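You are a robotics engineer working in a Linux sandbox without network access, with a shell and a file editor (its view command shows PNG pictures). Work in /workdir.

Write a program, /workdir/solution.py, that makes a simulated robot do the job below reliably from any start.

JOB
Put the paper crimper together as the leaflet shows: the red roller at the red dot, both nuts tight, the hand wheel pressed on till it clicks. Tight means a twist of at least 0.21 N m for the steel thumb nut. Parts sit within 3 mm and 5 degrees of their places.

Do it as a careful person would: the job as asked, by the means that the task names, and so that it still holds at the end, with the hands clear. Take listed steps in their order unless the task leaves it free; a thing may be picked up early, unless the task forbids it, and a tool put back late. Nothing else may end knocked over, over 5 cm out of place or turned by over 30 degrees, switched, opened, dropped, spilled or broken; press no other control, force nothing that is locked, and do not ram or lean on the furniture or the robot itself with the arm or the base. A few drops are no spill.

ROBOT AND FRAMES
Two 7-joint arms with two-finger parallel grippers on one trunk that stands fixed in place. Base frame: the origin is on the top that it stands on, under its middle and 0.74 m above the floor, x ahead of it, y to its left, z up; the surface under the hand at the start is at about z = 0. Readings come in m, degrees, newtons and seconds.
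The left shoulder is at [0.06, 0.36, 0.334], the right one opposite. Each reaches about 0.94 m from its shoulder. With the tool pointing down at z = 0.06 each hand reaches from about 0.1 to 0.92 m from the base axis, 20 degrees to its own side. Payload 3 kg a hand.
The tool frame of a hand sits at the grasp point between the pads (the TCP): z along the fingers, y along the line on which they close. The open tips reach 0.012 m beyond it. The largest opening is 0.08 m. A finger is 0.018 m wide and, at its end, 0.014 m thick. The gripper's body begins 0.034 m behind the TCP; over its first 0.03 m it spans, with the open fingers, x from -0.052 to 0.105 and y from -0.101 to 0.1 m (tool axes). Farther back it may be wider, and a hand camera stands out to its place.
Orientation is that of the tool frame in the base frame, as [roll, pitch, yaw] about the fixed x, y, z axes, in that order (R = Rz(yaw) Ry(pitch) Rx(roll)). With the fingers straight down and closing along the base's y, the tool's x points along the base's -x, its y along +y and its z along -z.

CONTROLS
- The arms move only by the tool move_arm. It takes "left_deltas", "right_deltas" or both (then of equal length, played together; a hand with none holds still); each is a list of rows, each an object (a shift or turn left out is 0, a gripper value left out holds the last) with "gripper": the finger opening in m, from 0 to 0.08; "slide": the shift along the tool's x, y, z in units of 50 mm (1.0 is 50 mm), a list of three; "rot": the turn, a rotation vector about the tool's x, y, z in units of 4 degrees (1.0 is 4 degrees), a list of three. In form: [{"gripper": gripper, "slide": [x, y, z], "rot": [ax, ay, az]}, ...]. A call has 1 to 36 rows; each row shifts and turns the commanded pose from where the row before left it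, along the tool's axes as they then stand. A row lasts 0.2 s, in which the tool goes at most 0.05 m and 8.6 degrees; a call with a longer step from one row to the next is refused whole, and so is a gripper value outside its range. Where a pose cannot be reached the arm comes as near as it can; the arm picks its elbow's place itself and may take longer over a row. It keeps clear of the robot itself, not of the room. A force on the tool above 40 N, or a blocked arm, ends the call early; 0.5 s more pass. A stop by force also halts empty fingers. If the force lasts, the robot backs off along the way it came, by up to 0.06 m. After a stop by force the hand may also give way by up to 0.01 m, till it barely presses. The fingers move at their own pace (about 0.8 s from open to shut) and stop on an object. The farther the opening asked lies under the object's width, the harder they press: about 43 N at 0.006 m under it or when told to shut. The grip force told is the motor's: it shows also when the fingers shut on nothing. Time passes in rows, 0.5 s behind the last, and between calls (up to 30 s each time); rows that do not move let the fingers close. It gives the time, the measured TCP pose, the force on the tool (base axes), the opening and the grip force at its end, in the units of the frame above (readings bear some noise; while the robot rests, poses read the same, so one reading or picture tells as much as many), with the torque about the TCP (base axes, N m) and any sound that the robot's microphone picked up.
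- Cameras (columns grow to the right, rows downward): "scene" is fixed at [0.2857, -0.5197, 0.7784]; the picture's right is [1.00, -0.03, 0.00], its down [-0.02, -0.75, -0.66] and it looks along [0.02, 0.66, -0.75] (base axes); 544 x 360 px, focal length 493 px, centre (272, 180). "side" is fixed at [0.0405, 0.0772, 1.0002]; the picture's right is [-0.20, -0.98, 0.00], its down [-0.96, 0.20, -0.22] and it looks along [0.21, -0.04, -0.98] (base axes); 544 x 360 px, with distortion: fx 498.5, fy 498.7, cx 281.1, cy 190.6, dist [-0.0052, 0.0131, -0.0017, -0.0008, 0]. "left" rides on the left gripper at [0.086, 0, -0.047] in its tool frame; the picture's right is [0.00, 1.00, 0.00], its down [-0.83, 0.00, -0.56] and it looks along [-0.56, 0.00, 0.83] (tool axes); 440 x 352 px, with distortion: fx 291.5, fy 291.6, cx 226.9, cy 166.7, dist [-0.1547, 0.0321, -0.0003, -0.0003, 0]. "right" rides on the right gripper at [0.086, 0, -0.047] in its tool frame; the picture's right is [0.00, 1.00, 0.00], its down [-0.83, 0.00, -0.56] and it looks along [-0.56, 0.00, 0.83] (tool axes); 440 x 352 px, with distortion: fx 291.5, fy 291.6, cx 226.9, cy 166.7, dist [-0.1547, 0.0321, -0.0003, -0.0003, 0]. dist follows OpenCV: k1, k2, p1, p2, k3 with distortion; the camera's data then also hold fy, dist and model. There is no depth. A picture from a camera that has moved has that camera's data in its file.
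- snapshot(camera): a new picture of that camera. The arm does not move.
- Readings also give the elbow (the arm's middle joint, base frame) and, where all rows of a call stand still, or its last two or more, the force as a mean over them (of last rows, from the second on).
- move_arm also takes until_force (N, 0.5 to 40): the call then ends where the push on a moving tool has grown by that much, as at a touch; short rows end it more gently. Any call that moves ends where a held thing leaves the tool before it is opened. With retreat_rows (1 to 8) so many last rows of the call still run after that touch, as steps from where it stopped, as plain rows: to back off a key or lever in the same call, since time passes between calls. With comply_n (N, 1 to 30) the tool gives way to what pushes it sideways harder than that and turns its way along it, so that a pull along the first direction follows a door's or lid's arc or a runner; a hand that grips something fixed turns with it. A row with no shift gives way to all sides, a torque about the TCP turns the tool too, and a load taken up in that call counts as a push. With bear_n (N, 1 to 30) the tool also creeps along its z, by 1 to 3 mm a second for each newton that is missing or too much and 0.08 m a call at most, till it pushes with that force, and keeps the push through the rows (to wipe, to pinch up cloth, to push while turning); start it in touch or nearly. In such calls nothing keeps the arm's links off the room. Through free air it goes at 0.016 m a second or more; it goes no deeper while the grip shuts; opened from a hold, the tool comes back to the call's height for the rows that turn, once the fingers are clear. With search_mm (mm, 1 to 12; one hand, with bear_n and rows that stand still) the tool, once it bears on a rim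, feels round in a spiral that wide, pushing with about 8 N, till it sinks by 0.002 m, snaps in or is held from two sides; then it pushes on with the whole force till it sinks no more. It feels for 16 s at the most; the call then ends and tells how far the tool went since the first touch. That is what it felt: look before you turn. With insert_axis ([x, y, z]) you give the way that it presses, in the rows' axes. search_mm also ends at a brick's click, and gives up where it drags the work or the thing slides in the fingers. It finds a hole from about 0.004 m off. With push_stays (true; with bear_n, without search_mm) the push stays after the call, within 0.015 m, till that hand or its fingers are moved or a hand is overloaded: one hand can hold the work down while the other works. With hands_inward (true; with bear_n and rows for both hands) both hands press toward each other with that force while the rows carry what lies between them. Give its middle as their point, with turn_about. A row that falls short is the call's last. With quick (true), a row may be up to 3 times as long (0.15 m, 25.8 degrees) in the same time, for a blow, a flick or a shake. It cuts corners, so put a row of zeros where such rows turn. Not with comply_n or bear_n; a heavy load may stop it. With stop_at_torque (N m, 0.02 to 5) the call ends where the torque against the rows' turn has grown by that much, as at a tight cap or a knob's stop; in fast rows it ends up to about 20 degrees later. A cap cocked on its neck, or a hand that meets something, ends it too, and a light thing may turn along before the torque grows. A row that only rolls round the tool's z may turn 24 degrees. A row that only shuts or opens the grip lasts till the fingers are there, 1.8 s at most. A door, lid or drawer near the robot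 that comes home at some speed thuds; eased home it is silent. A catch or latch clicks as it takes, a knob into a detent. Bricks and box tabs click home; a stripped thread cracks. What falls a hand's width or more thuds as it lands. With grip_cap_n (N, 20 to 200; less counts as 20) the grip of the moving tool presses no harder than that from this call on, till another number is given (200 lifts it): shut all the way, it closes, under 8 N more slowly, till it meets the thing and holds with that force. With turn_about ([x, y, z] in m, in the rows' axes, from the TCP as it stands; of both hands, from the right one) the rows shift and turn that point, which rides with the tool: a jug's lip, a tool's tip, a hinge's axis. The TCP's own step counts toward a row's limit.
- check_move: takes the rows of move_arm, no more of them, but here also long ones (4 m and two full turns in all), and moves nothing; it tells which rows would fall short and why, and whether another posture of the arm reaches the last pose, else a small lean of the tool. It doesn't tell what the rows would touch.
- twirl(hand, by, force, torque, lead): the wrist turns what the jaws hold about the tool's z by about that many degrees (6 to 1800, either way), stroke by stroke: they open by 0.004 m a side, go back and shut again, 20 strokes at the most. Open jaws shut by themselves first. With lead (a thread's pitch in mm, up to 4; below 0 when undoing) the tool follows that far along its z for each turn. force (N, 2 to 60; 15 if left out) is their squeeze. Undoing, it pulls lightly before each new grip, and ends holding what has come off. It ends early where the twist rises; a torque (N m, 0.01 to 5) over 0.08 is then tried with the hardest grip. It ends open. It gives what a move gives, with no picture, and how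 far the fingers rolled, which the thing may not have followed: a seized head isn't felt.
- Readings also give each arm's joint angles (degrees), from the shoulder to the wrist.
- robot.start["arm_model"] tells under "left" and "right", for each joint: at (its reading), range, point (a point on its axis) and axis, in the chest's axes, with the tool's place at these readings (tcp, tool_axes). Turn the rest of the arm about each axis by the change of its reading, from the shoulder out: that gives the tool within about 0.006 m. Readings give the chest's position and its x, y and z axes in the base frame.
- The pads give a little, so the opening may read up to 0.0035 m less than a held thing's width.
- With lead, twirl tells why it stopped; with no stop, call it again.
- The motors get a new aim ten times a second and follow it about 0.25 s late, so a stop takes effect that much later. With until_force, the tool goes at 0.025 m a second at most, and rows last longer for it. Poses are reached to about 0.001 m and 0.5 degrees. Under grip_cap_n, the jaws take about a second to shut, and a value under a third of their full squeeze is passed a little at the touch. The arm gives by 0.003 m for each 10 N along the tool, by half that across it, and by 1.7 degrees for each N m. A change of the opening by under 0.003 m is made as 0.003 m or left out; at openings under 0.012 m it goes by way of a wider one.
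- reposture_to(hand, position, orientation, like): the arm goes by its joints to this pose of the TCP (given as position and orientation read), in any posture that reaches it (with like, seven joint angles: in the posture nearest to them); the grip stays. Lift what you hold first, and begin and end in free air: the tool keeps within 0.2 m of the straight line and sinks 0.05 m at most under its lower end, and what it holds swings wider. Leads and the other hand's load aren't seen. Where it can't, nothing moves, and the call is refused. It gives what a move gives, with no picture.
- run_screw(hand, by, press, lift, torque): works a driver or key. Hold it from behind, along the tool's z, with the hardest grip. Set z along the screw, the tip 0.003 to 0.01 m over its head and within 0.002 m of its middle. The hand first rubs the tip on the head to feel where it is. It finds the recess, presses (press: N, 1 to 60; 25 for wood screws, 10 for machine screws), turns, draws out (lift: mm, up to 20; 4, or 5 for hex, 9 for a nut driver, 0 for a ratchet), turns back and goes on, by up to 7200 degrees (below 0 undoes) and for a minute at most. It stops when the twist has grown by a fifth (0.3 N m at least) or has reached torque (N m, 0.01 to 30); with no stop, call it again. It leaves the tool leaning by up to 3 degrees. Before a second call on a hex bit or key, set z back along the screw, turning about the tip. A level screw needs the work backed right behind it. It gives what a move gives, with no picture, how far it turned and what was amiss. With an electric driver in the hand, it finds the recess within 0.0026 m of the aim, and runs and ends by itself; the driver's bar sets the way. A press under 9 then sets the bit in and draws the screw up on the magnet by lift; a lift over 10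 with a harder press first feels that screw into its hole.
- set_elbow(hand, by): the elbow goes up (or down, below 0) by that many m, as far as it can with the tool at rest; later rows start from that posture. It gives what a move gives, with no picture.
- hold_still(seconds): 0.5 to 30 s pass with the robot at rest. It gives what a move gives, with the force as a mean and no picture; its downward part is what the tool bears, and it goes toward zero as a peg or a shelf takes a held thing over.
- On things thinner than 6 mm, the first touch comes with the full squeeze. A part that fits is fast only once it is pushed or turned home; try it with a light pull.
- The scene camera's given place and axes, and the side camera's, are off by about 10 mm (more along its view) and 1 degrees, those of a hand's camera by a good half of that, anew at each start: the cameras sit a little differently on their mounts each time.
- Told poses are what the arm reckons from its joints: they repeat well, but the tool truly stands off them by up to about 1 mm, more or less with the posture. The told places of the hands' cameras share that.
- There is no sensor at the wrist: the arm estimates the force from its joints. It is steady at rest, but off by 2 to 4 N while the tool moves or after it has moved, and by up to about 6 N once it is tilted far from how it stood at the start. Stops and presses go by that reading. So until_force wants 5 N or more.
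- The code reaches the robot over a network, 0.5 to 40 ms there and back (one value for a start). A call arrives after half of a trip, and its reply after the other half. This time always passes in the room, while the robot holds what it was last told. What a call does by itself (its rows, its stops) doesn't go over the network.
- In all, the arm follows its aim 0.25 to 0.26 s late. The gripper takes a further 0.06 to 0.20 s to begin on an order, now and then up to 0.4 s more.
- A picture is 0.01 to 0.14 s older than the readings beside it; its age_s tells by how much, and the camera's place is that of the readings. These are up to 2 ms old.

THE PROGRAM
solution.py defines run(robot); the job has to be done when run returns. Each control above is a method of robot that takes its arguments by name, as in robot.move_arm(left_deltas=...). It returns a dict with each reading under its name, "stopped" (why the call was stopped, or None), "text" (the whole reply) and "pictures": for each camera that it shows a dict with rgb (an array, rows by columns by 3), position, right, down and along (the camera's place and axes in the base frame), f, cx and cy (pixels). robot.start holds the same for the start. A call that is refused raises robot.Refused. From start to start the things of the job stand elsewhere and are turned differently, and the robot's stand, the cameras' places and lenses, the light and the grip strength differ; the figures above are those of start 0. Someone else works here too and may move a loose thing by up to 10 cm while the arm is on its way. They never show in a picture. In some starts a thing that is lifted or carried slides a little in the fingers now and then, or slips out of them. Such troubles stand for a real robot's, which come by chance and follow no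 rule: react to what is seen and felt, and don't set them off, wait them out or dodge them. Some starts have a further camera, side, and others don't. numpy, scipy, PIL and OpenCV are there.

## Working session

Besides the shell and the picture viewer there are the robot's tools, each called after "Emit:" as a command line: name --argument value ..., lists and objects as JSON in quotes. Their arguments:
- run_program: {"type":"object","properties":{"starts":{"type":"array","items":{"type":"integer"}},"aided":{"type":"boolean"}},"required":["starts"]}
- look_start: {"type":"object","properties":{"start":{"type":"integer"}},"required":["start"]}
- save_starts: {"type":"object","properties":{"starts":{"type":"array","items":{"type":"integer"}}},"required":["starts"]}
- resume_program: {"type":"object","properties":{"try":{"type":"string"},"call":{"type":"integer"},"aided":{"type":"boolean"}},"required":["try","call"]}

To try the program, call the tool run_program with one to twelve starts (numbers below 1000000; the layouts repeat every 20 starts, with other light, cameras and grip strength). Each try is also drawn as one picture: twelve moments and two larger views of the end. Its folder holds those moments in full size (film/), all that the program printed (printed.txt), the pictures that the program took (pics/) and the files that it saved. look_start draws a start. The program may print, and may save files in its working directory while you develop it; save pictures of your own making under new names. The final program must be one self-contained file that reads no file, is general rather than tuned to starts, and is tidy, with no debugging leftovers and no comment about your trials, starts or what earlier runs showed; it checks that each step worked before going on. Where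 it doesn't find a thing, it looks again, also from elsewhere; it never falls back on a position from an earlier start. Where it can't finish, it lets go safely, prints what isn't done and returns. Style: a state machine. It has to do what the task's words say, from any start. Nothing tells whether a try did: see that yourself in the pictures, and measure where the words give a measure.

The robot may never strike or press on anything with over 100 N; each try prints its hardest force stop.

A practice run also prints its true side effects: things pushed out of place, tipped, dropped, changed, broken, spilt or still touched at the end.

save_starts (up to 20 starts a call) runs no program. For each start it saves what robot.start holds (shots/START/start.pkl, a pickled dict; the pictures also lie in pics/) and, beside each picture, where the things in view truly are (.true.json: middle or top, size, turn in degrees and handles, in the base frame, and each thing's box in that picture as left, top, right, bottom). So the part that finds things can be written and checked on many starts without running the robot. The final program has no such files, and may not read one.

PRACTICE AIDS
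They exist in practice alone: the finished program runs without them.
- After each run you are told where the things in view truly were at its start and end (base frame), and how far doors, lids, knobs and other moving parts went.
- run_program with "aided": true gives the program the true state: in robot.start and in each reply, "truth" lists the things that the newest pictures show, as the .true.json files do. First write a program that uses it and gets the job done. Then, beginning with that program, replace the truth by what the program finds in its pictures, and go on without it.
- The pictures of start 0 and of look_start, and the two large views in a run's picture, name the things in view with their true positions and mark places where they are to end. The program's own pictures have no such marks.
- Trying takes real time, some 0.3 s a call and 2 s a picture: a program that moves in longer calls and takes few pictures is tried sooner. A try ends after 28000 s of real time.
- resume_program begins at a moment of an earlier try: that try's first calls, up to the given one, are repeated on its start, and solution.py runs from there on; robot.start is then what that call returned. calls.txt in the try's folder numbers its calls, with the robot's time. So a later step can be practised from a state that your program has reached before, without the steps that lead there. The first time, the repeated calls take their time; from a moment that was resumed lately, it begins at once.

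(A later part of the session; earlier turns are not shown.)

View /workdir/v/a.png

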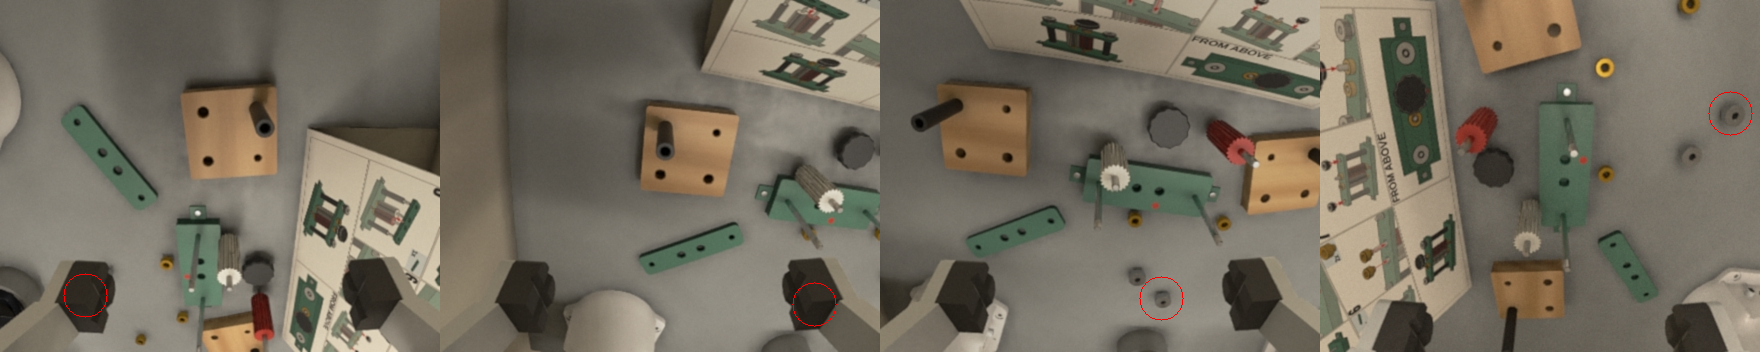

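```bash
cd /workdir; ls; wc -l src/*; cat build.sh; cat src/25_find*
```

```text
__pycache__
build.sh
cal.pkl
cam.py
data.py
dev.py
dev_collect.py
dims.py
draw.py
dry.py
dry2.py
ed.py
ex0.py
ex1.py
k.py
lg.sh
lib0.py
mont.py
o1
o2
pics
rl.py
runs
shots
show.py
solution.py
src
src_ctx3
start0
t1.py
t10.py
t11.py
t12.py
t13.py
t14.py
t2.py
t20.py
t21.py
t22.py
t23.py
t24.py
t25.py
t26.py
t27.py
t28.py
t29.py
t3.py
t30.py
t31.py
t32.py
t33.py
t34.py
t35.py
t36.py
t37.py
t38.py
t39.py
t4.py
t40.py
t41.py
t42.py
t43.py
t44.py
t45.py
t5.py
t6.py
t7.py
t8.py
t9.py
t_kin.py
truth.py
tw.sh
unused.py
v
why.py
   110 src/00_head.py
    32 src/05_dims.py
   147 src/10_view.py
   195 src/15_shapes.py
   142 src/20_fit.py
   302 src/25_find.py
    85 src/40_kin.py
   124 src/45_arm.py
   143 src/50_room.py
   231 src/55_plan.py
    61 src/60_travel.py
   223 src/70_bench.py
   187 src/75_errands.py
   414 src/80_job.py
  2396 total
#!/bin/sh
cd /workdir; cat src/*.py > k.py; cp k.py solution.py
for f in "$@"; do cat $f >> solution.py; done
python -m py_compile solution.py && echo built


# ---------------------------------------------------------------- finding things

CELL = 2.5 * MM
GRID = np.stack(np.meshgrid(np.arange(*AREA[0], CELL), np.arange(*AREA[1], CELL), [0.0], indexing="ij"), -1)[:, :, 0]


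def consensus(views, cue, layers, known=()):
    """For some layers of points: how much the pictures agree that this material is there."""
    total, seen = np.zeros((2, *layers.shape[:-1]), np.float32)
    for view in views:
        shown = view.open_without(known)
        votes = sample(np.dstack([shown * view.cue(cue), shown]), view.project(layers))
        total += votes[..., 0]
        seen += votes[..., 1]
    return total / (seen + 0.5)


def levels(heights, grid=GRID):
    return np.array([grid + height * Z for height in heights], np.float32)


def rectangles(material, half, count):
    """The best rectangular patches of a map that have these half sides, as (place, yaw, match)."""
    material = material.copy()
    reach = math.ceil((np.linalg.norm(half) + 12 * MM) / CELL)
    offsets = np.stack(np.mgrid[-reach:reach + 1, -reach:reach + 1], -1) * CELL
    matches = []
    for yaw in range(0, 180, 4):
        beyond = (np.abs(offsets @ about(Z, yaw)[:2, :2]) - half).max(-1)
        inside, around = beyond < 0, (beyond > 3 * MM) & (beyond < 12 * MM)
        matches.append(cv2.filter2D(material, -1, inside / inside.sum() - 0.7 * around / around.sum(),
                                    borderType=cv2.BORDER_CONSTANT))
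    match, yaws = np.max(matches, 0), 4 * np.argmax(matches, 0)
    for _ in range(count):
        cell = np.unravel_index(match.argmax(), match.shape)
        if match[cell] < 0.15:
            return
        yield GRID[cell], yaws[cell], match[cell]
        match[(np.abs((GRID - GRID[cell]) @ about(Z, yaws[cell]))[..., :2] < half + half.min()).all(-1)] = 0


def guess_slabs(views, shape, known=(), count=1):
    """First guesses of a flat shape's pose on the table."""
    material = consensus(views, shape.cue, levels([2 * shape.boxes[0, 1, 2]]), known)[0]
    return [replace(resting(shape, place, 0.0, yaw=yaw), score=match)
            for place, yaw, match in rectangles(material, shape.boxes[0, 1, :2], count)]


def peaks(material, width, count):
    """The places of those of a map's hills of about that width that stand out most."""
    smooth, wide = (cv2.GaussianBlur(material, (0, 0), share * width / CELL) for share in (0.25, 0.8))
    height = smooth - 0.6 * wide
    tops = np.argwhere((height == ndimage.maximum_filter(height, round(width / CELL))) & (smooth > 0.2))
    return [GRID[tuple(cell)] for cell in sorted(tops, key=lambda cell: -height[tuple(cell)])[:count]]


def floors_under(place, known, margin=0.0):
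    """The heights at which something may lie at a place: the table, and the tops of flat things there."""
    floors = {0.0}
    for thing in known:
        if thing.shape in (BASE, PLATE, BLOCK):
            offset = np.abs(thing.pose.local(place * (1, 1, 0) + thing.pose.p[2] * Z))
            floors |= {round(thing.pose.p[2] + high[2], 3) for _, high in thing.shape.boxes
                       if (offset[:2] < high[:2] + margin).all()}
    return sorted(floors)


def ways_to_lie(shape, place, known):
    """Two lists of guesses for a small round part at a place: the likely ones, and the rest."""
    floors = floors_under(place, known, shape.radius)
    stacked = [2 * other.half for other in (BUSH, NUT, WHEEL)]
    return ([resting(shape, place, floor) for floor in floors + stacked],
            [resting(shape, place, floor, tilt, yaw) for floor in floors for tilt in shape.tilts[1:]
             for yaw in (range(0, 360, 15) if tilt % 180 else [0])])


def ways_to_stand(shape, place, known):
    """As ways_to_lie for a long round part; a roller may stand with its shaft in a hole."""
    floors = floors_under(place, known, 8 * MM)
    floors += [floor - SHAFT for floor in floors if floor > SHAFT and shape is not SLEEVE]
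    return ([resting(shape, place, floor, tilt) for floor in floors for tilt in shape.tilts if tilt != 90],)


def ways_to_recline(shape, place, yaw, known):
    """As ways_to_lie for a long round part whose thickest piece lies along yaw: flat, or with one end propped up."""
    middle = shape.rounds[shape.rounds[:, 4].argmax(), 2:4].mean()
    floors, ways = floors_under(place, known), yaw + np.array([-4, 0, 4, 176, 180, 184])
    return tuple([resting(shape, place - middle * heading(way), floor, tilt, way)
                  for floor, tilt, way in itertools.product(floors, tilts, ways)]
                 for tilts in ((90,), (66, 74, 82, 98, 106, 114)))


def guess_rounds(views, shape, known, count):
    """First guesses of a round shape's pose: for each likely place, the ways it may lie there."""
    cue = "grey edges" if shape.cue == "grey" else shape.cue
    alike = [thing for thing in known if thing.shape is LEAFLET
             or thing.shape.is_round and shape.cue in (thing.shape.cue, "grey")]
    if shape.is_small:
        yield from (ways_to_lie(shape, thing.pose.p, known) for thing in known
                    if thing.shape.is_round and not thing.fixed and abs(thing.foot - 2 * shape.half) < 2.5 * MM
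                    and floors_under(thing.pose.p, known, thing.shape.radius) == [0.0])
        floors = [0.0, 0.01, 0.018, 0.026] + [thing.top for thing in known if thing.shape is PLATE and thing.fixed]
        table, *higher = consensus(views, cue, levels(np.array(floors) + 1.6 * shape.half), alike)
        material = np.maximum(table, 0.85 * np.max(higher, 0))
        material[GRID[..., 1] < known[0].pose.p[1] - KIT_REACH] *= 0.6
        yield from (ways_to_lie(shape, place, known) for place in peaks(material, 2 * shape.radius, count))
        return
    maps = consensus(views, cue, levels([shape.radius, 0.04, 0.06, 0.08]), alike)
    yield from (ways_to_stand(shape, place, known) for place in peaks(maps[1:].mean(0), 2 * shape.radius, count))
    bottom, top = shape.rounds[shape.rounds[:, 4].argmax(), 2:4]
    for place, yaw, _ in rectangles(maps[0], np.array([(top - bottom) / 2, shape.radius]), count):
        yield ways_to_recline(shape, place, yaw, known)


def shown(thing, view, others):
    """Whether most of the thing is in a picture, near enough and not hidden."""
    points = thing.skin[::5]
    return (np.linalg.norm(view.eye.p - thing.pose.p) < 0.45
            and (view.shows(points) & ~behind(points, view.eye.p, others, thing)).mean() > 0.6)


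def best_views(thing, views, others, count):
    """The pictures that show most of the thing, and largest."""
    views = [view for view in views if view.shows(thing.skin[::9]).any()]
    worth = [len(visible_edges(thing, view, others)[0]) / np.linalg.norm(view.eye.p - thing.pose.p) for view in views]
    return [views[i] for i in np.argsort(worth)[::-1][:count] if worth[i] > 0]


def colouring(thing, views, others):
    """From 0 to 1: how much of a round thing's thickest part has the colour of its material."""
    x, y, bottom, top, radius = thing.shape.rounds[thing.shape.rounds[:, 4].argmax()]
    heights = np.linspace(bottom, top, 7)[1:-1]
    points = thing.pose.place(np.vstack([circle(x, y, z, 0.75 * radius, 1.0)[0] for z in heights]))
    votes = [[0.0]]
    for view in views:
        keep = view.shows(points) & ~behind(points, view.eye.p, others, thing)
        votes.append(sample(view.cue(thing.shape.cue), view.project(points))[keep])
    return np.concatenate(votes).mean()


def silhouette(thing, views, others):
    """From 0 to 1: how well a small thing's outline fits the patch of its colour."""
    disc = np.array([(x, y) for x in range(-14, 15) for y in range(-14, 15) if math.hypot(x, y) < 14.5]) / 11
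    alike = [other for other in others if other.shape.cue == thing.shape.cue]
    both, either = 0.0, 10.0
    for view in views:
        eye, size = view.eye.p, thing.shape.size
        rays = thing.pose.p + size * disc @ swing(Z, thing.pose.p - eye)[:, :2].T - eye
        front, back = (eye + rays + depth * unit(rays) for depth in (-size / 2, 0.1))
        inside = thing.shape.hides(thing.pose.local(back), thing.pose.local(eye), 0.0)
        keep = view.shows(front) & ~behind(front, eye, others, thing) & (inside | ~behind(back, eye, alike, thing))
        colour = sample(view.cue(thing.shape.cue), view.project(front))
        both += np.minimum(colour, inside)[keep].sum()
        either += np.maximum(colour, inside)[keep].sum()
    return both / either


def likeness(thing, views, others):
    """From 0 to 1: how well the pictures bear the thing out, in edges and in colour.

    The edges of brass drown in its glints, so there the outline counts as much.
    """
    edges = agreement(thing, views, others)
    if thing.shape.cue == "brass":
        return (edges + ramp(silhouette(thing, views, others), 0.4, 1.0)) / 2
    return edges * min(1.0, 2.5 * colouring(thing, views, others)) if thing.shape.is_round else edges


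def overlaps(thing, others):
    """Whether a good part of the thing would lie inside another, or in the table."""
    points = thing.pose.p + 0.8 * (thing.skin[::3] - thing.pose.p)
    return thing.foot < -4 * MM or any(other.shape.holds(other.pose.local(points)).mean() > 0.15
                                       for other in others if other is not thing and other.shape is not PEG)


def settle(rounds, views, known):
    """Fits the guesses for one place, a list at a time till one is sure, and gives the best or None."""
    shifts = lattice((X, 9 * MM, 1.5 * MM), (Y, 9 * MM, 1.5 * MM))
    views = best_views(max(rounds[0], key=lambda guess: guess.foot), views, known, 7)
    results = []
    for guesses in rounds if views else ():
        tried = []
        for guess in guesses:
            shift, match = best_shift(guess, shifts, views, known)
            tried.append((match, Thing(guess.shape, guess.pose.shifted(shift))))
        tried = [thing for _, thing in sorted(tried, key=lambda pair: -pair[0]) if not overlaps(thing, known)]
        kinds = {(round(thing.tilt), round(bearing(thing.pose.axis) / 45)): thing for thing in tried[::-1]}
        for thing in dict.fromkeys([*tried[:2], *kinds.values()]):
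            fit([thing], [on_floor()], views, known, (2, 1.5, 1, 1))
            thing.score = 0.0 if overlaps(thing, known) else likeness(thing, views, known)
            results.append(thing)
        best = max(results, key=lambda thing: thing.score, default=None)
        if best and best.score > SURE + 0.05:
            return best
    if not results or best.score < 0.8 * SUSPECTED:
        return None
    leaning = [replace(thing) for thing in sorted(results, key=lambda thing: -thing.score)[:4]]
    for thing in leaning:
        fit([thing], [any_way()], views, known, (3, 2, 2, 1.5, 1, 1))
        thing.score = 0.0 if overlaps(thing, known) else likeness(thing, views, known)
    rival = max(leaning, key=lambda thing: thing.score)
    return rival if rival.score > best.score + 0.08 * (round(best.tilt) in best.shape.tilts) else best


def find_parts(views, shape, known, count, hunch=None):
    """Up to count parts of that shape besides those known, best first.

    A hunch is a part as it may lie, and only its surroundings are then searched.
    What only one picture of several shows counts for less.
    """
    if shape.is_round:
        places = guess_rounds(views, shape, known, count + 5)
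    else:
        places = (([replace(guess, pose=guess.pose.shifted(floor * Z)) for floor in floors_under(guess.pose.p, known)],)
                  for guess in guess_slabs(views, shape, known, count + 2))
    if hunch:
        expected = ([hunch], *(ways_to_lie(shape, hunch.pose.p, known) if shape.is_small else ()))
        places = [expected, *(rounds for rounds in places if flat(rounds[0][0].pose.p - hunch.pose.p) < 0.07)]
    found = []
    for rounds in places:
        thing = settle(rounds, views, known)
        if thing and sum(shown(thing, view, known) for view in views) < min(2, len(views)):
            thing.score *= 0.7
        if thing and thing.score > SUSPECTED and not mistaken(thing, views, known):
            found = [other for other in found if other.score > thing.score or not overlaps(other, [thing])]
            found += [] if overlaps(thing, found) else [thing]
        if sum(other.score > SURE for other in found) >= count:
            break
    return sorted(found, key=lambda thing: -thing.score)[:count]


def mistaken(thing, views, known):
    """Whether an unsure small part is more likely one of another kit: a tile far to the right, or a brass nut."""
    if thing.score > SURE or not thing.shape.is_small:
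        return False
    if not upright(thing) and thing.pose.p[1] < known[0].pose.p[1] - KIT_REACH:
        return True
    rival = thing.shape is BUSH and settle([[resting(BRASS_NUT, thing.pose.p, 0.0)]], views, known)
    return bool(rival) and rival.score > thing.score


def find_dot(views, base, known):
    """The side of the base's x (1 or -1) on which the red dot is; None if no dot shows."""
    places = list(itertools.product((1, -1), (1, -1)))
    spots = np.array([circle(15.5 * MM * side, 22 * MM * edge, 9 * MM, 2 * MM)[0] for side, edge in places])
    redness = consensus(views, "red", base.pose.place(spots), [thing for thing in known if thing is not base]).mean(1)
    return places[redness.argmax()][0] if redness.max() > 0.3 + np.sort(redness)[-2] else None


def line_match(views, points, direction, known=()):
    """How well the pictures show an edge along direction, for each row of points."""
    total, seen = np.zeros((2, *points.shape[:-2]))
    for view in views:
        uv = view.project(points)
        normals = unit(view.project(points + MM * direction) - uv)[..., ::-1] * [1, -1]
        shown = sample(view.open_without(known), uv) * (view.eye.local(points)[..., 2] > 0.05)
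        total += (shown * alignment(view, uv, normals)).sum(-1)
        seen += shown.sum(-1)
    return total / (seen + 0.3 * points.shape[-2])


def first_hill(values):
    """The index of the first hill that is nearly as high as the highest."""
    foot = np.argmax(values > 0.6 * values.max())
    return foot + np.argmax(values[foot:foot + 4])


def find_leaflet(views, base, known):
    """The easel behind the base, by its foot line, its two side edges and its green pictures."""
    starts = base.pose.p * (1, 1, 0) + np.arange(0.09, 0.24, MM)[:, None] * X
    yaws = np.arange(-6.0, 6.1, 0.5)
    along = np.array([heading(90 + yaw) for yaw in yaws])[:, None, None]
    match = line_match(views, starts[:, None] + np.linspace(-0.14, 0.14, 30)[:, None] * along, along, known)
    row = match.max(1).argmax()
    R = about(Z, yaws[row]) @ about(Y, LEAFLET_LEAN - 90)
    length, width = 2 * LEAFLET.boxes[0, 1, :2]
    feet = starts[first_hill(match[row])] + np.arange(-width, width, MM)[:, None] * R[:, 1]
    face = feet[:, None] + np.linspace(0.0, 0.15, 25)[:, None] * R[:, 0]
    sides = ndimage.maximum_filter1d(line_match(views, face, R[:, 0], known), 5)
    green = np.cumsum(consensus(views, "green", face, known).sum(1))
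    apart = round(width / MM)
    between = green[apart:] - green[:-apart]
    middle = feet[(sides[apart:] + sides[:-apart] + between / (between.max() + 1e-6)).argmax() + apart // 2]
    return Thing(LEAFLET, Pose(middle + length / 2 * R[:, 0], R), fixed=True)


def find_wall(views, known):
    """The y of the foot of the wall on the left, as far out as the table can be seen."""
    ys = NEAREST_WALLS[1] + np.arange(-0.06, 0.17, MM)
    match = line_match(views, ys[:, None, None] * Y + np.linspace(0.2, 0.6, 40)[:, None] * X, X, known)
    return ys[first_hill(match)]


def find_clutter(views, known):
    """Points of whatever else stands on the bench: all pictures show something unknown there."""
    layers = levels(np.arange(0.015, 0.14, 0.015), GRID[::3, ::3])
    busy = consensus(views, "busy", layers, known) > 0.6
    points = layers[ndimage.binary_opening(np.logical_and.accumulate(busy), np.ones((1, 2, 2)))]
    apart = cKDTree(np.vstack([thing.skin[:, :2] for thing in known])).query(points[:, :2])[0]
    return points[apart > 0.03]
```

```bash
cd /workdir; cat src/20_fit*; cat src/70_bench*
```

```text
# ---------------------------------------------------------------- fitting shapes to pictures

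def freedom(shifts=(), spins=()):
    """The ways in which a fit may move a thing, as columns scaled to the doubt in each.

    Shifts are vectors in m, spins are vectors in degrees.
    """
    return np.array([np.r_[shift, 0, 0, 0] for shift in shifts]
                    + [np.r_[0, 0, 0, np.radians(spin)] for spin in spins]).reshape(-1, 6).T


def on_floor(doubt=5 * MM):
    """A thing at rest can slide, and turn about the vertical."""
    return freedom([X * doubt, Y * doubt], [Z * 10])


def any_way():
    """A thing that leans on another can also rise and tip."""
    return np.hstack([on_floor(), freedom([Z * 2 * MM], [X * 6, Y * 6])])


def behind(points, eye, others, thing):
    """Which of the thing's points the other things hide from an eye."""
    hidden = np.zeros(len(points), bool)
    others = [other for other in others if other is not thing]
    offsets = np.array([other.pose.p for other in others]).reshape(-1, 3) - eye
    sight = thing.pose.p - eye
    gaps = np.linalg.norm(offsets - np.clip(offsets @ sight / (sight @ sight), 0, 1)[:, None] * sight, axis=1)
    for other, gap in zip(others, gaps):
        if gap < other.shape.size + thing.shape.size:
            hidden |= other.shape.hides(other.pose.local(points), other.pose.local(eye), -0.5 * MM)
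    return hidden


def visible_edges(thing, view, others):
    """The thing's edges in a picture: points, pixels, normals, and pixels per metre along x, y, z."""
    own_eye = thing.pose.local(view.eye.p)
    points, tangents = thing.shape.outline(own_eye)
    keep = ~thing.shape.hides(points, own_eye, -0.25 * MM)
    points, tangents = thing.pose.place(points[keep]), tangents[keep] @ thing.pose.R.T
    uv, slopes = view.slopes(points)
    keep = (sample(view.open, uv) > 0.9) & ~behind(points, view.eye.p, others, thing)
    along = unit(np.einsum("ni,nij->nj", tangents[keep], slopes[keep]))
    return points[keep], uv[keep], along[:, ::-1] * [1, -1], slopes[keep]


def alignment(view, uv, normals):
    """From -1 to 1: whether the picture has an edge across these normals at these pixels."""
    grain, across, down = sample(view.grain, uv), normals[..., 0], normals[..., 1]
    return grain[..., 0] * (across ** 2 - down ** 2) + 2 * grain[..., 1] * across * down


def nearest_edges(view, uv, normals, reach):
    """How many pixels along each normal the picture's edge lies, and how far to trust it."""
    steps = np.arange(-math.ceil(3 * reach) - 2, math.ceil(3 * reach) + 3) / 2
    profile = sample(view.image, uv[:, None] + steps[:, None] * normals[:, None])
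    rise = np.sqrt(((profile[:, 2:] - profile[:, :-2]) ** 2).mean(2))
    before, here, after = rise[:, :-2], rise[:, 1:-1], rise[:, 2:]
    appeal = (here >= before) * (here > after) * np.sqrt(here) * np.exp(-0.5 * (steps[2:-2] / reach) ** 2)
    best = np.arange(len(uv)), appeal.argmax(1)
    bend = np.maximum(2 * here[best] - before[best] - after[best], 1e-6)
    offsets = steps[2:-2][best[1]] + np.clip((after[best] - before[best]) / bend, -1, 1) / 4
    trust = np.maximum(alignment(view, uv + offsets[:, None] * normals, normals), 0) * (appeal[best] > 0)
    return offsets, trust


def shifted_edges(view, uv, normals, reach):
    """As nearest_edges, but all edges are shifted together, which holds over many pixels."""
    shifts = np.mgrid[-reach:reach + 1, -reach:reach + 1].reshape(2, -1).T
    match = alignment(view, uv + shifts[:, None], normals)
    best = (match.mean(1) - 0.03 * (shifts ** 2).sum(1) / reach ** 2).argmax()
    return normals @ shifts[best], np.maximum(match[best], 0)


def blur(thing, view):
    """The thing's roughness in pixels."""
    return min(3.0, thing.shape.roughness * view.focal[0] / np.linalg.norm(view.eye.p - thing.pose.p))


def fit(things, ways, views, others=(), reaches=(3, 2, 1.5, 1, 1), mount=None):
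    """Moves the things, each in its ways, till their edges match the pictures; with them a mount."""
    ends = np.cumsum([0] + [way.shape[1] for way in ways] + [6 if mount else 0])
    moved = np.zeros(ends[-1])
    if mount:
        moved[-6:] = mount.error / MOUNT_DOUBT
    for reach in reaches:
        normal, pull = np.eye(len(moved)), -moved.copy()
        for (i, thing), view in itertools.product(enumerate(things), views):
            points, uv, normals, slopes = visible_edges(thing, view, others)
            if len(points) < 6:
                continue
            span = max(reach, blur(thing, view))
            offsets, trust = (shifted_edges if span > 3 else nearest_edges)(view, uv, normals, span)
            rate = np.einsum("nij,nj->ni", slopes, normals)
            J = np.zeros((len(points), len(moved)))
            J[:, ends[i]:ends[i + 1]] = np.hstack([rate, np.cross(points - thing.pose.p, rate)]) @ ways[i]
            if view.mount is mount:
                eye = view.eye
                J[:, -6:] = -np.hstack([rate @ eye.R, np.cross(points - eye.p, rate) @ eye.R]) * MOUNT_DOUBT
            weight = trust / (1 + (offsets / (0.7 * span)) ** 2)
            normal += J.T @ (J * weight[:, None])
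            pull += J.T @ (weight * offsets)
        step = np.linalg.solve(normal, pull)
        moved += step
        for i, thing in enumerate(things):
            change = ways[i] @ step[ends[i]:ends[i + 1]]
            thing.pose = Pose(thing.pose.p + change[:3], turn(change[3:]) @ thing.pose.R)
        if mount:
            mount.correct(moved[-6:] * MOUNT_DOUBT)


def agreement(thing, views, others=()):
    """From 0 to 1: the share of the thing's visible edges that the pictures bear out."""
    total, count = 0.0, 10
    for view in views:
        _, uv, normals, _ = visible_edges(thing, view, others)
        if len(uv):
            span = max(1.0, blur(thing, view))
            offsets, trust = nearest_edges(view, uv, normals, span)
            total += (trust * np.exp(-0.5 * (offsets / (0.8 * span)) ** 2)).sum()
            count += len(uv)
    return total / count


def best_shift(thing, shifts, views, others=()):
    """The shift among those given at which the edges match best, and how well they do."""
    total, count = np.zeros(len(shifts)), 10
    for view in views:
        _, uv, normals, slopes = visible_edges(thing, view, others)
        if len(uv):
            total += alignment(view, uv + np.tensordot(shifts, slopes, (1, 1)), normals).sum(1)
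            count += len(uv)
    return shifts[total.argmax()], total.max() / count


def lattice(*spans):
    """All sums of steps along some directions; each span is (direction, reach, step)."""
    lines = [np.arange(-round(reach / step), round(reach / step) + 1)[:, None] * step * direction
             for direction, reach, step in spans]
    return np.array([sum(parts) for parts in itertools.product(*lines)])


# ---------------------------------------------------------------- what is known of the bench

@dataclass(frozen=True)
class Seat:
    """The place of a part in the crimper: x along the base and the height of its middle, in mm.

    A part that has to be fastened first comes to rest higher by slack.
    """

    label: str
    shape: Shape
    x: float
    height: float
    slack: float = 0.0


# The leaflet's steps in their order; within a step the order is free.
STEPS = [[Seat("lower bush", BUSH, x, 19) for x in (-15.5, 15.5)],
         [Seat("red roller", DRIVE, -15.5, 69)],
         [Seat("idle roller", IDLER, 15.5, 62)],
         [Seat("sleeve", SLEEVE, x, 58) for x in (-66, 66)],
         [Seat("plate", PLATE, 0, 103)],
         [Seat("upper bush", BUSH, x, 109) for x in (-15.5, 15.5)],
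         [Seat("thumb nut", NUT, x, 117, 7.3) for x in (-66, 66)],
         [Seat("hand wheel", WHEEL, -15.5, 132.9, 1.2)]]
SEATS = [seat for step in STEPS for seat in step]


def level_gaps(points, others):
    """For each point the distance to the nearest of the others, seen from above."""
    return cKDTree(others[:, :2]).query(points[:, :2])[0]


class Bench:
    """The things on the bench, as far as the pictures have shown them."""

    def __init__(self):
        self.things = []
        self.base = None
        self.dot_seen = False
        self.clutter = NO_POINTS
        self.walls = np.array(NEAREST_WALLS)
        self.backdrop = None
        self.refuted = []

    def others(self, *left_out):
        return [thing for thing in self.things if thing not in left_out]

    def loose(self, shape=None):
        return [thing for thing in self.things
                if thing.shape in KIT and not thing.fixed and shape in (None, thing.shape)]

    def around(self, things=None):
        skins = [thing.skin for thing in (self.things if things is None else things)]
        return Surroundings(np.vstack([self.clutter, *skins]), self.walls, self.backdrop)

    def seated(self, seat):
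        """The part as it is to sit in the crimper."""
        place = self.base.pose.place(seat.x * MM * X) * (1, 1, 0) + seat.height * MM * Z
        return Thing(seat.shape, Pose(place, self.base.pose.R), fixed=True, score=1.0)

    def occupant(self, seat):
        place = self.seated(seat).pose.p
        return next((thing for thing in self.things if thing.fixed and thing.shape is seat.shape
                     and np.linalg.norm(thing.pose.p - place) < 0.01), None)

    def is_started(self, thing, seat):
        """Whether a loose part already stands on a seat on which it has to be fastened."""
        offset = thing.pose.p - self.seated(seat).pose.p
        return seat.slack > 0 and upright(thing) and flat(offset) < 4 * MM and abs(offset[2]) < (seat.slack + 4) * MM

    def open_seats(self):
        """The seats that are still empty in the first step that has any."""
        return next(filter(None, ([seat for seat in step if not self.occupant(seat)] for step in STEPS)), [])

    def learn(self, views):
        """Finds what stands fast, and from that how the cameras sit. Tells whether the base was found."""
        mounts = list(dict.fromkeys(view.mount for view in views))
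        for mount in mounts:
            mount.grey = np.median([view.table_colour() for view in views if view.mount is mount], axis=0)
        pairs = [[base, *guess_slabs(views, PLATE, [base])] for base in guess_slabs(views, BASE, (), 2)]
        if not pairs:
            return False
        slabs = max(pairs, key=lambda pair: sum(slab.score for slab in pair)) + guess_slabs(views, BLOCK, (), 2)
        for mount in mounts:
            trial = [replace(slab) for slab in slabs]
            fit(trial, [on_floor()] * len(trial), [view for view in views if view.mount is mount], trial,
                (12, 8, 5, 3, 2, 1.5, 1, 1), mount)
        fit(trial, [on_floor()] * len(trial), views, trial)
        for slab in trial:
            slab.score = agreement(slab, views, trial)
        if trial[0].score < BELIEVED:
            return False
        self.base = replace(trial[0], fixed=True)
        self.things = [self.base] + [slab for slab in trial[1:] if slab.score > BELIEVED]
        leaflet = find_leaflet(views, self.base, self.things)
        self.things.append(leaflet)
        self.walls = np.array([leaflet.skin[:, 0].max() + 5 * MM, find_wall(views, self.things)])
        self.backdrop = Surroundings(leaflet.skin, self.walls)
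        return True

    def check(self, views):
        """Fits the loose things that the pictures show, and forgets those that are gone. Gives these."""
        gone = []
        for thing in [thing for thing in self.things if not thing.fixed]:
            others = self.others(thing)
            clear = [view for view in views if shown(thing, view, others)]
            if not clear:
                continue
            trial, clear = replace(thing), best_views(thing, clear, others, 5)
            fit([trial], [on_floor()], clear, others)
            score = likeness(trial, clear, others)
            if score < SUSPECTED / 2 or max(score, agreement(trial, clear, others)) < 0.9 * SUSPECTED:
                gone.append(thing)
            elif len(clear) > 2:
                thing.pose = trial.pose
        self.things = self.others(*gone)
        return [thing for thing in gone if thing.believed]

    def check_crimper(self, views):
        """Forgets the seated parts that have left their seats, and takes in those that have fallen into theirs.

        Of these, one that has to be fastened or may sit askew counts as loose.
        """
        for thing in filter(None, map(self.occupant, SEATS)):
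            clear = [view for view in views if shown(thing, view, self.things)]
            if len(clear) > 2 and seating(thing, clear, self.things) < SUSPECTED / 2:
                self.things.remove(thing)
        for seat in self.open_seats():
            home = self.seated(seat)
            trials = [replace(home, pose=home.pose.shifted(rise * MM * Z))
                      for rise in np.linspace(0, seat.slack, 1 + int(seat.slack / 3))]
            for trial in trials:
                trial.score = seating(trial, views, self.things)
            part = max(trials, key=lambda trial: trial.score)
            part.fixed = not seat.slack and (part.score > SURE or not part.shape.is_small)
            part.inspected = seat.slack > 0
            if part.score > BELIEVED and self.missing(part.shape) and not overlaps(part, self.loose()):
                self.things.append(part)

    def missing(self, shape):
        return {BLOCK: 2, **KIT}[shape] - sum(thing.shape is shape and thing.believed for thing in self.things)

    def complete(self, views):
        """Looks for the red dot and for the parts that are not known yet, or only suspected."""
        self.things = [thing for thing in self.things if thing.fixed or thing.believed]
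        for shape in filter(self.missing, (BLOCK, *KIT)):
            refuted = [other.pose.p for other in self.refuted if other.shape is shape]
            found = [thing for thing in find_parts(views, shape, self.things, self.missing(shape) + len(refuted))
                     if thing.score > SURE or all(flat(place - thing.pose.p) > 0.012 for place in refuted)]
            self.things += found[:self.missing(shape)]
        for sleeve in self.loose(SLEEVE):
            peg = replace(resting(PEG, sleeve.pose.p, sleeve.foot), fixed=True)
            if upright(sleeve) and sleeve.foot > 0.02 and not overlaps_peg(peg, self.things):
                self.things.append(peg)
        self.look_for_dot(views)

    def refute(self, things):
        """Forgets some things, and takes nothing at their places for such a part again unless it is sure."""
        self.things = self.others(*things)
        self.refuted += things

    def look_for_dot(self, views):
        side = None if self.dot_seen else find_dot(views, self.base, self.things)
        if side == 1:
            self.base.pose = Pose(self.base.pose.p, self.base.pose.R @ about(Z, 180))
        self.dot_seen = self.dot_seen or side is not None

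    def resting_on(self, thing):
        """The loose parts that lie on the thing."""
        return [other for other in self.loose() if other is not thing and other.foot > thing.pose.p[2]
                and level_gaps(other.skin, thing.skin).min() < 3 * MM]

    def blocking(self, seat):
        """The loose parts that are in the way of a seat's part."""
        part = self.seated(seat)
        return [other for other in self.loose()
                if other.top > part.foot and level_gaps(other.skin, part.skin).min() < 2 * MM]

    def free_places(self, thing, count=8):
        """Some places on the bare table with much room around them, neither at the crimper nor far off."""
        places = GRID[::6, ::6].reshape(-1, 3)
        taken = np.vstack([self.clutter, *[other.skin for other in self.others(thing)]])
        room = np.minimum(level_gaps(places, taken), (self.walls - places[:, :2]).min(1) - 0.1)
        room = np.minimum(room, np.minimum(level_gaps(places, self.base.skin) - 0.04, places[:, 0] - 0.14))
        room[np.linalg.norm(places - self.base.pose.p, axis=1) > 0.33] = 0.0
        worth = np.minimum(room, 0.08) - 0.08 * np.linalg.norm(places - thing.pose.p, axis=1)
        worth[room < np.linalg.norm(thing.shape.skin[:, :2], axis=1).max() + 0.012] = -np.inf
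        chosen = []
        while len(chosen) < count and worth.max() > -np.inf:
            chosen.append(places[worth.argmax()])
            worth[np.linalg.norm(places - chosen[-1], axis=1) < 0.08] = -np.inf
        return chosen

    def free_holes(self, roller):
        """The mouths of the parts blocks' empty holes; for a roller that stands, those well away from it."""
        blocks = [thing for thing in self.things if thing.shape is BLOCK]
        taken = np.vstack([other.skin for other in self.others(roller, *blocks)])
        mouths = (block.pose.place((x, y, BLOCK.half)) for block in blocks for x, y, _ in BLOCK.holes)
        return [mouth for mouth in mouths if level_gaps(mouth[None], taken)[0] > roller.shape.radius + 5 * MM
                and not (upright(roller) and flat(mouth - roller.pose.p) < 0.1)]


def overlaps_peg(peg, things):
    return any(thing.shape is PEG and flat(thing.pose.p - peg.pose.p) < 0.01 for thing in things)


def seating(thing, views, others):
    """From 0 to 1: how well the pictures show the thing at its pose, within what a seat allows."""
    trial, views = replace(thing), best_views(thing, views, others, 5)
    others = [other for other in others if other is not thing]
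    fit([trial], [freedom(np.eye(3) * 1.5 * MM, [X, Y])], views, others)
    return likeness(trial, views, others) if trial.pose.apart(thing.pose)[0] < 3 * MM else 0.0


def sag(thing, view):
    """How far a held thing has slid down in the fingers, by the picture of that hand's camera."""
    drops, across = np.arange(-2, 12, 0.5) * MM, view.tool.R[:, 1]
    match = [max(agreement(replace(thing, pose=thing.pose.shifted(aside * MM * across - drop * Z)), [view])
                 for aside in (-0.5, 0, 0.5)) for drop in drops]
    return drops[np.argmax(match)] if max(match) > np.median(match) + 0.08 else 0.0
```

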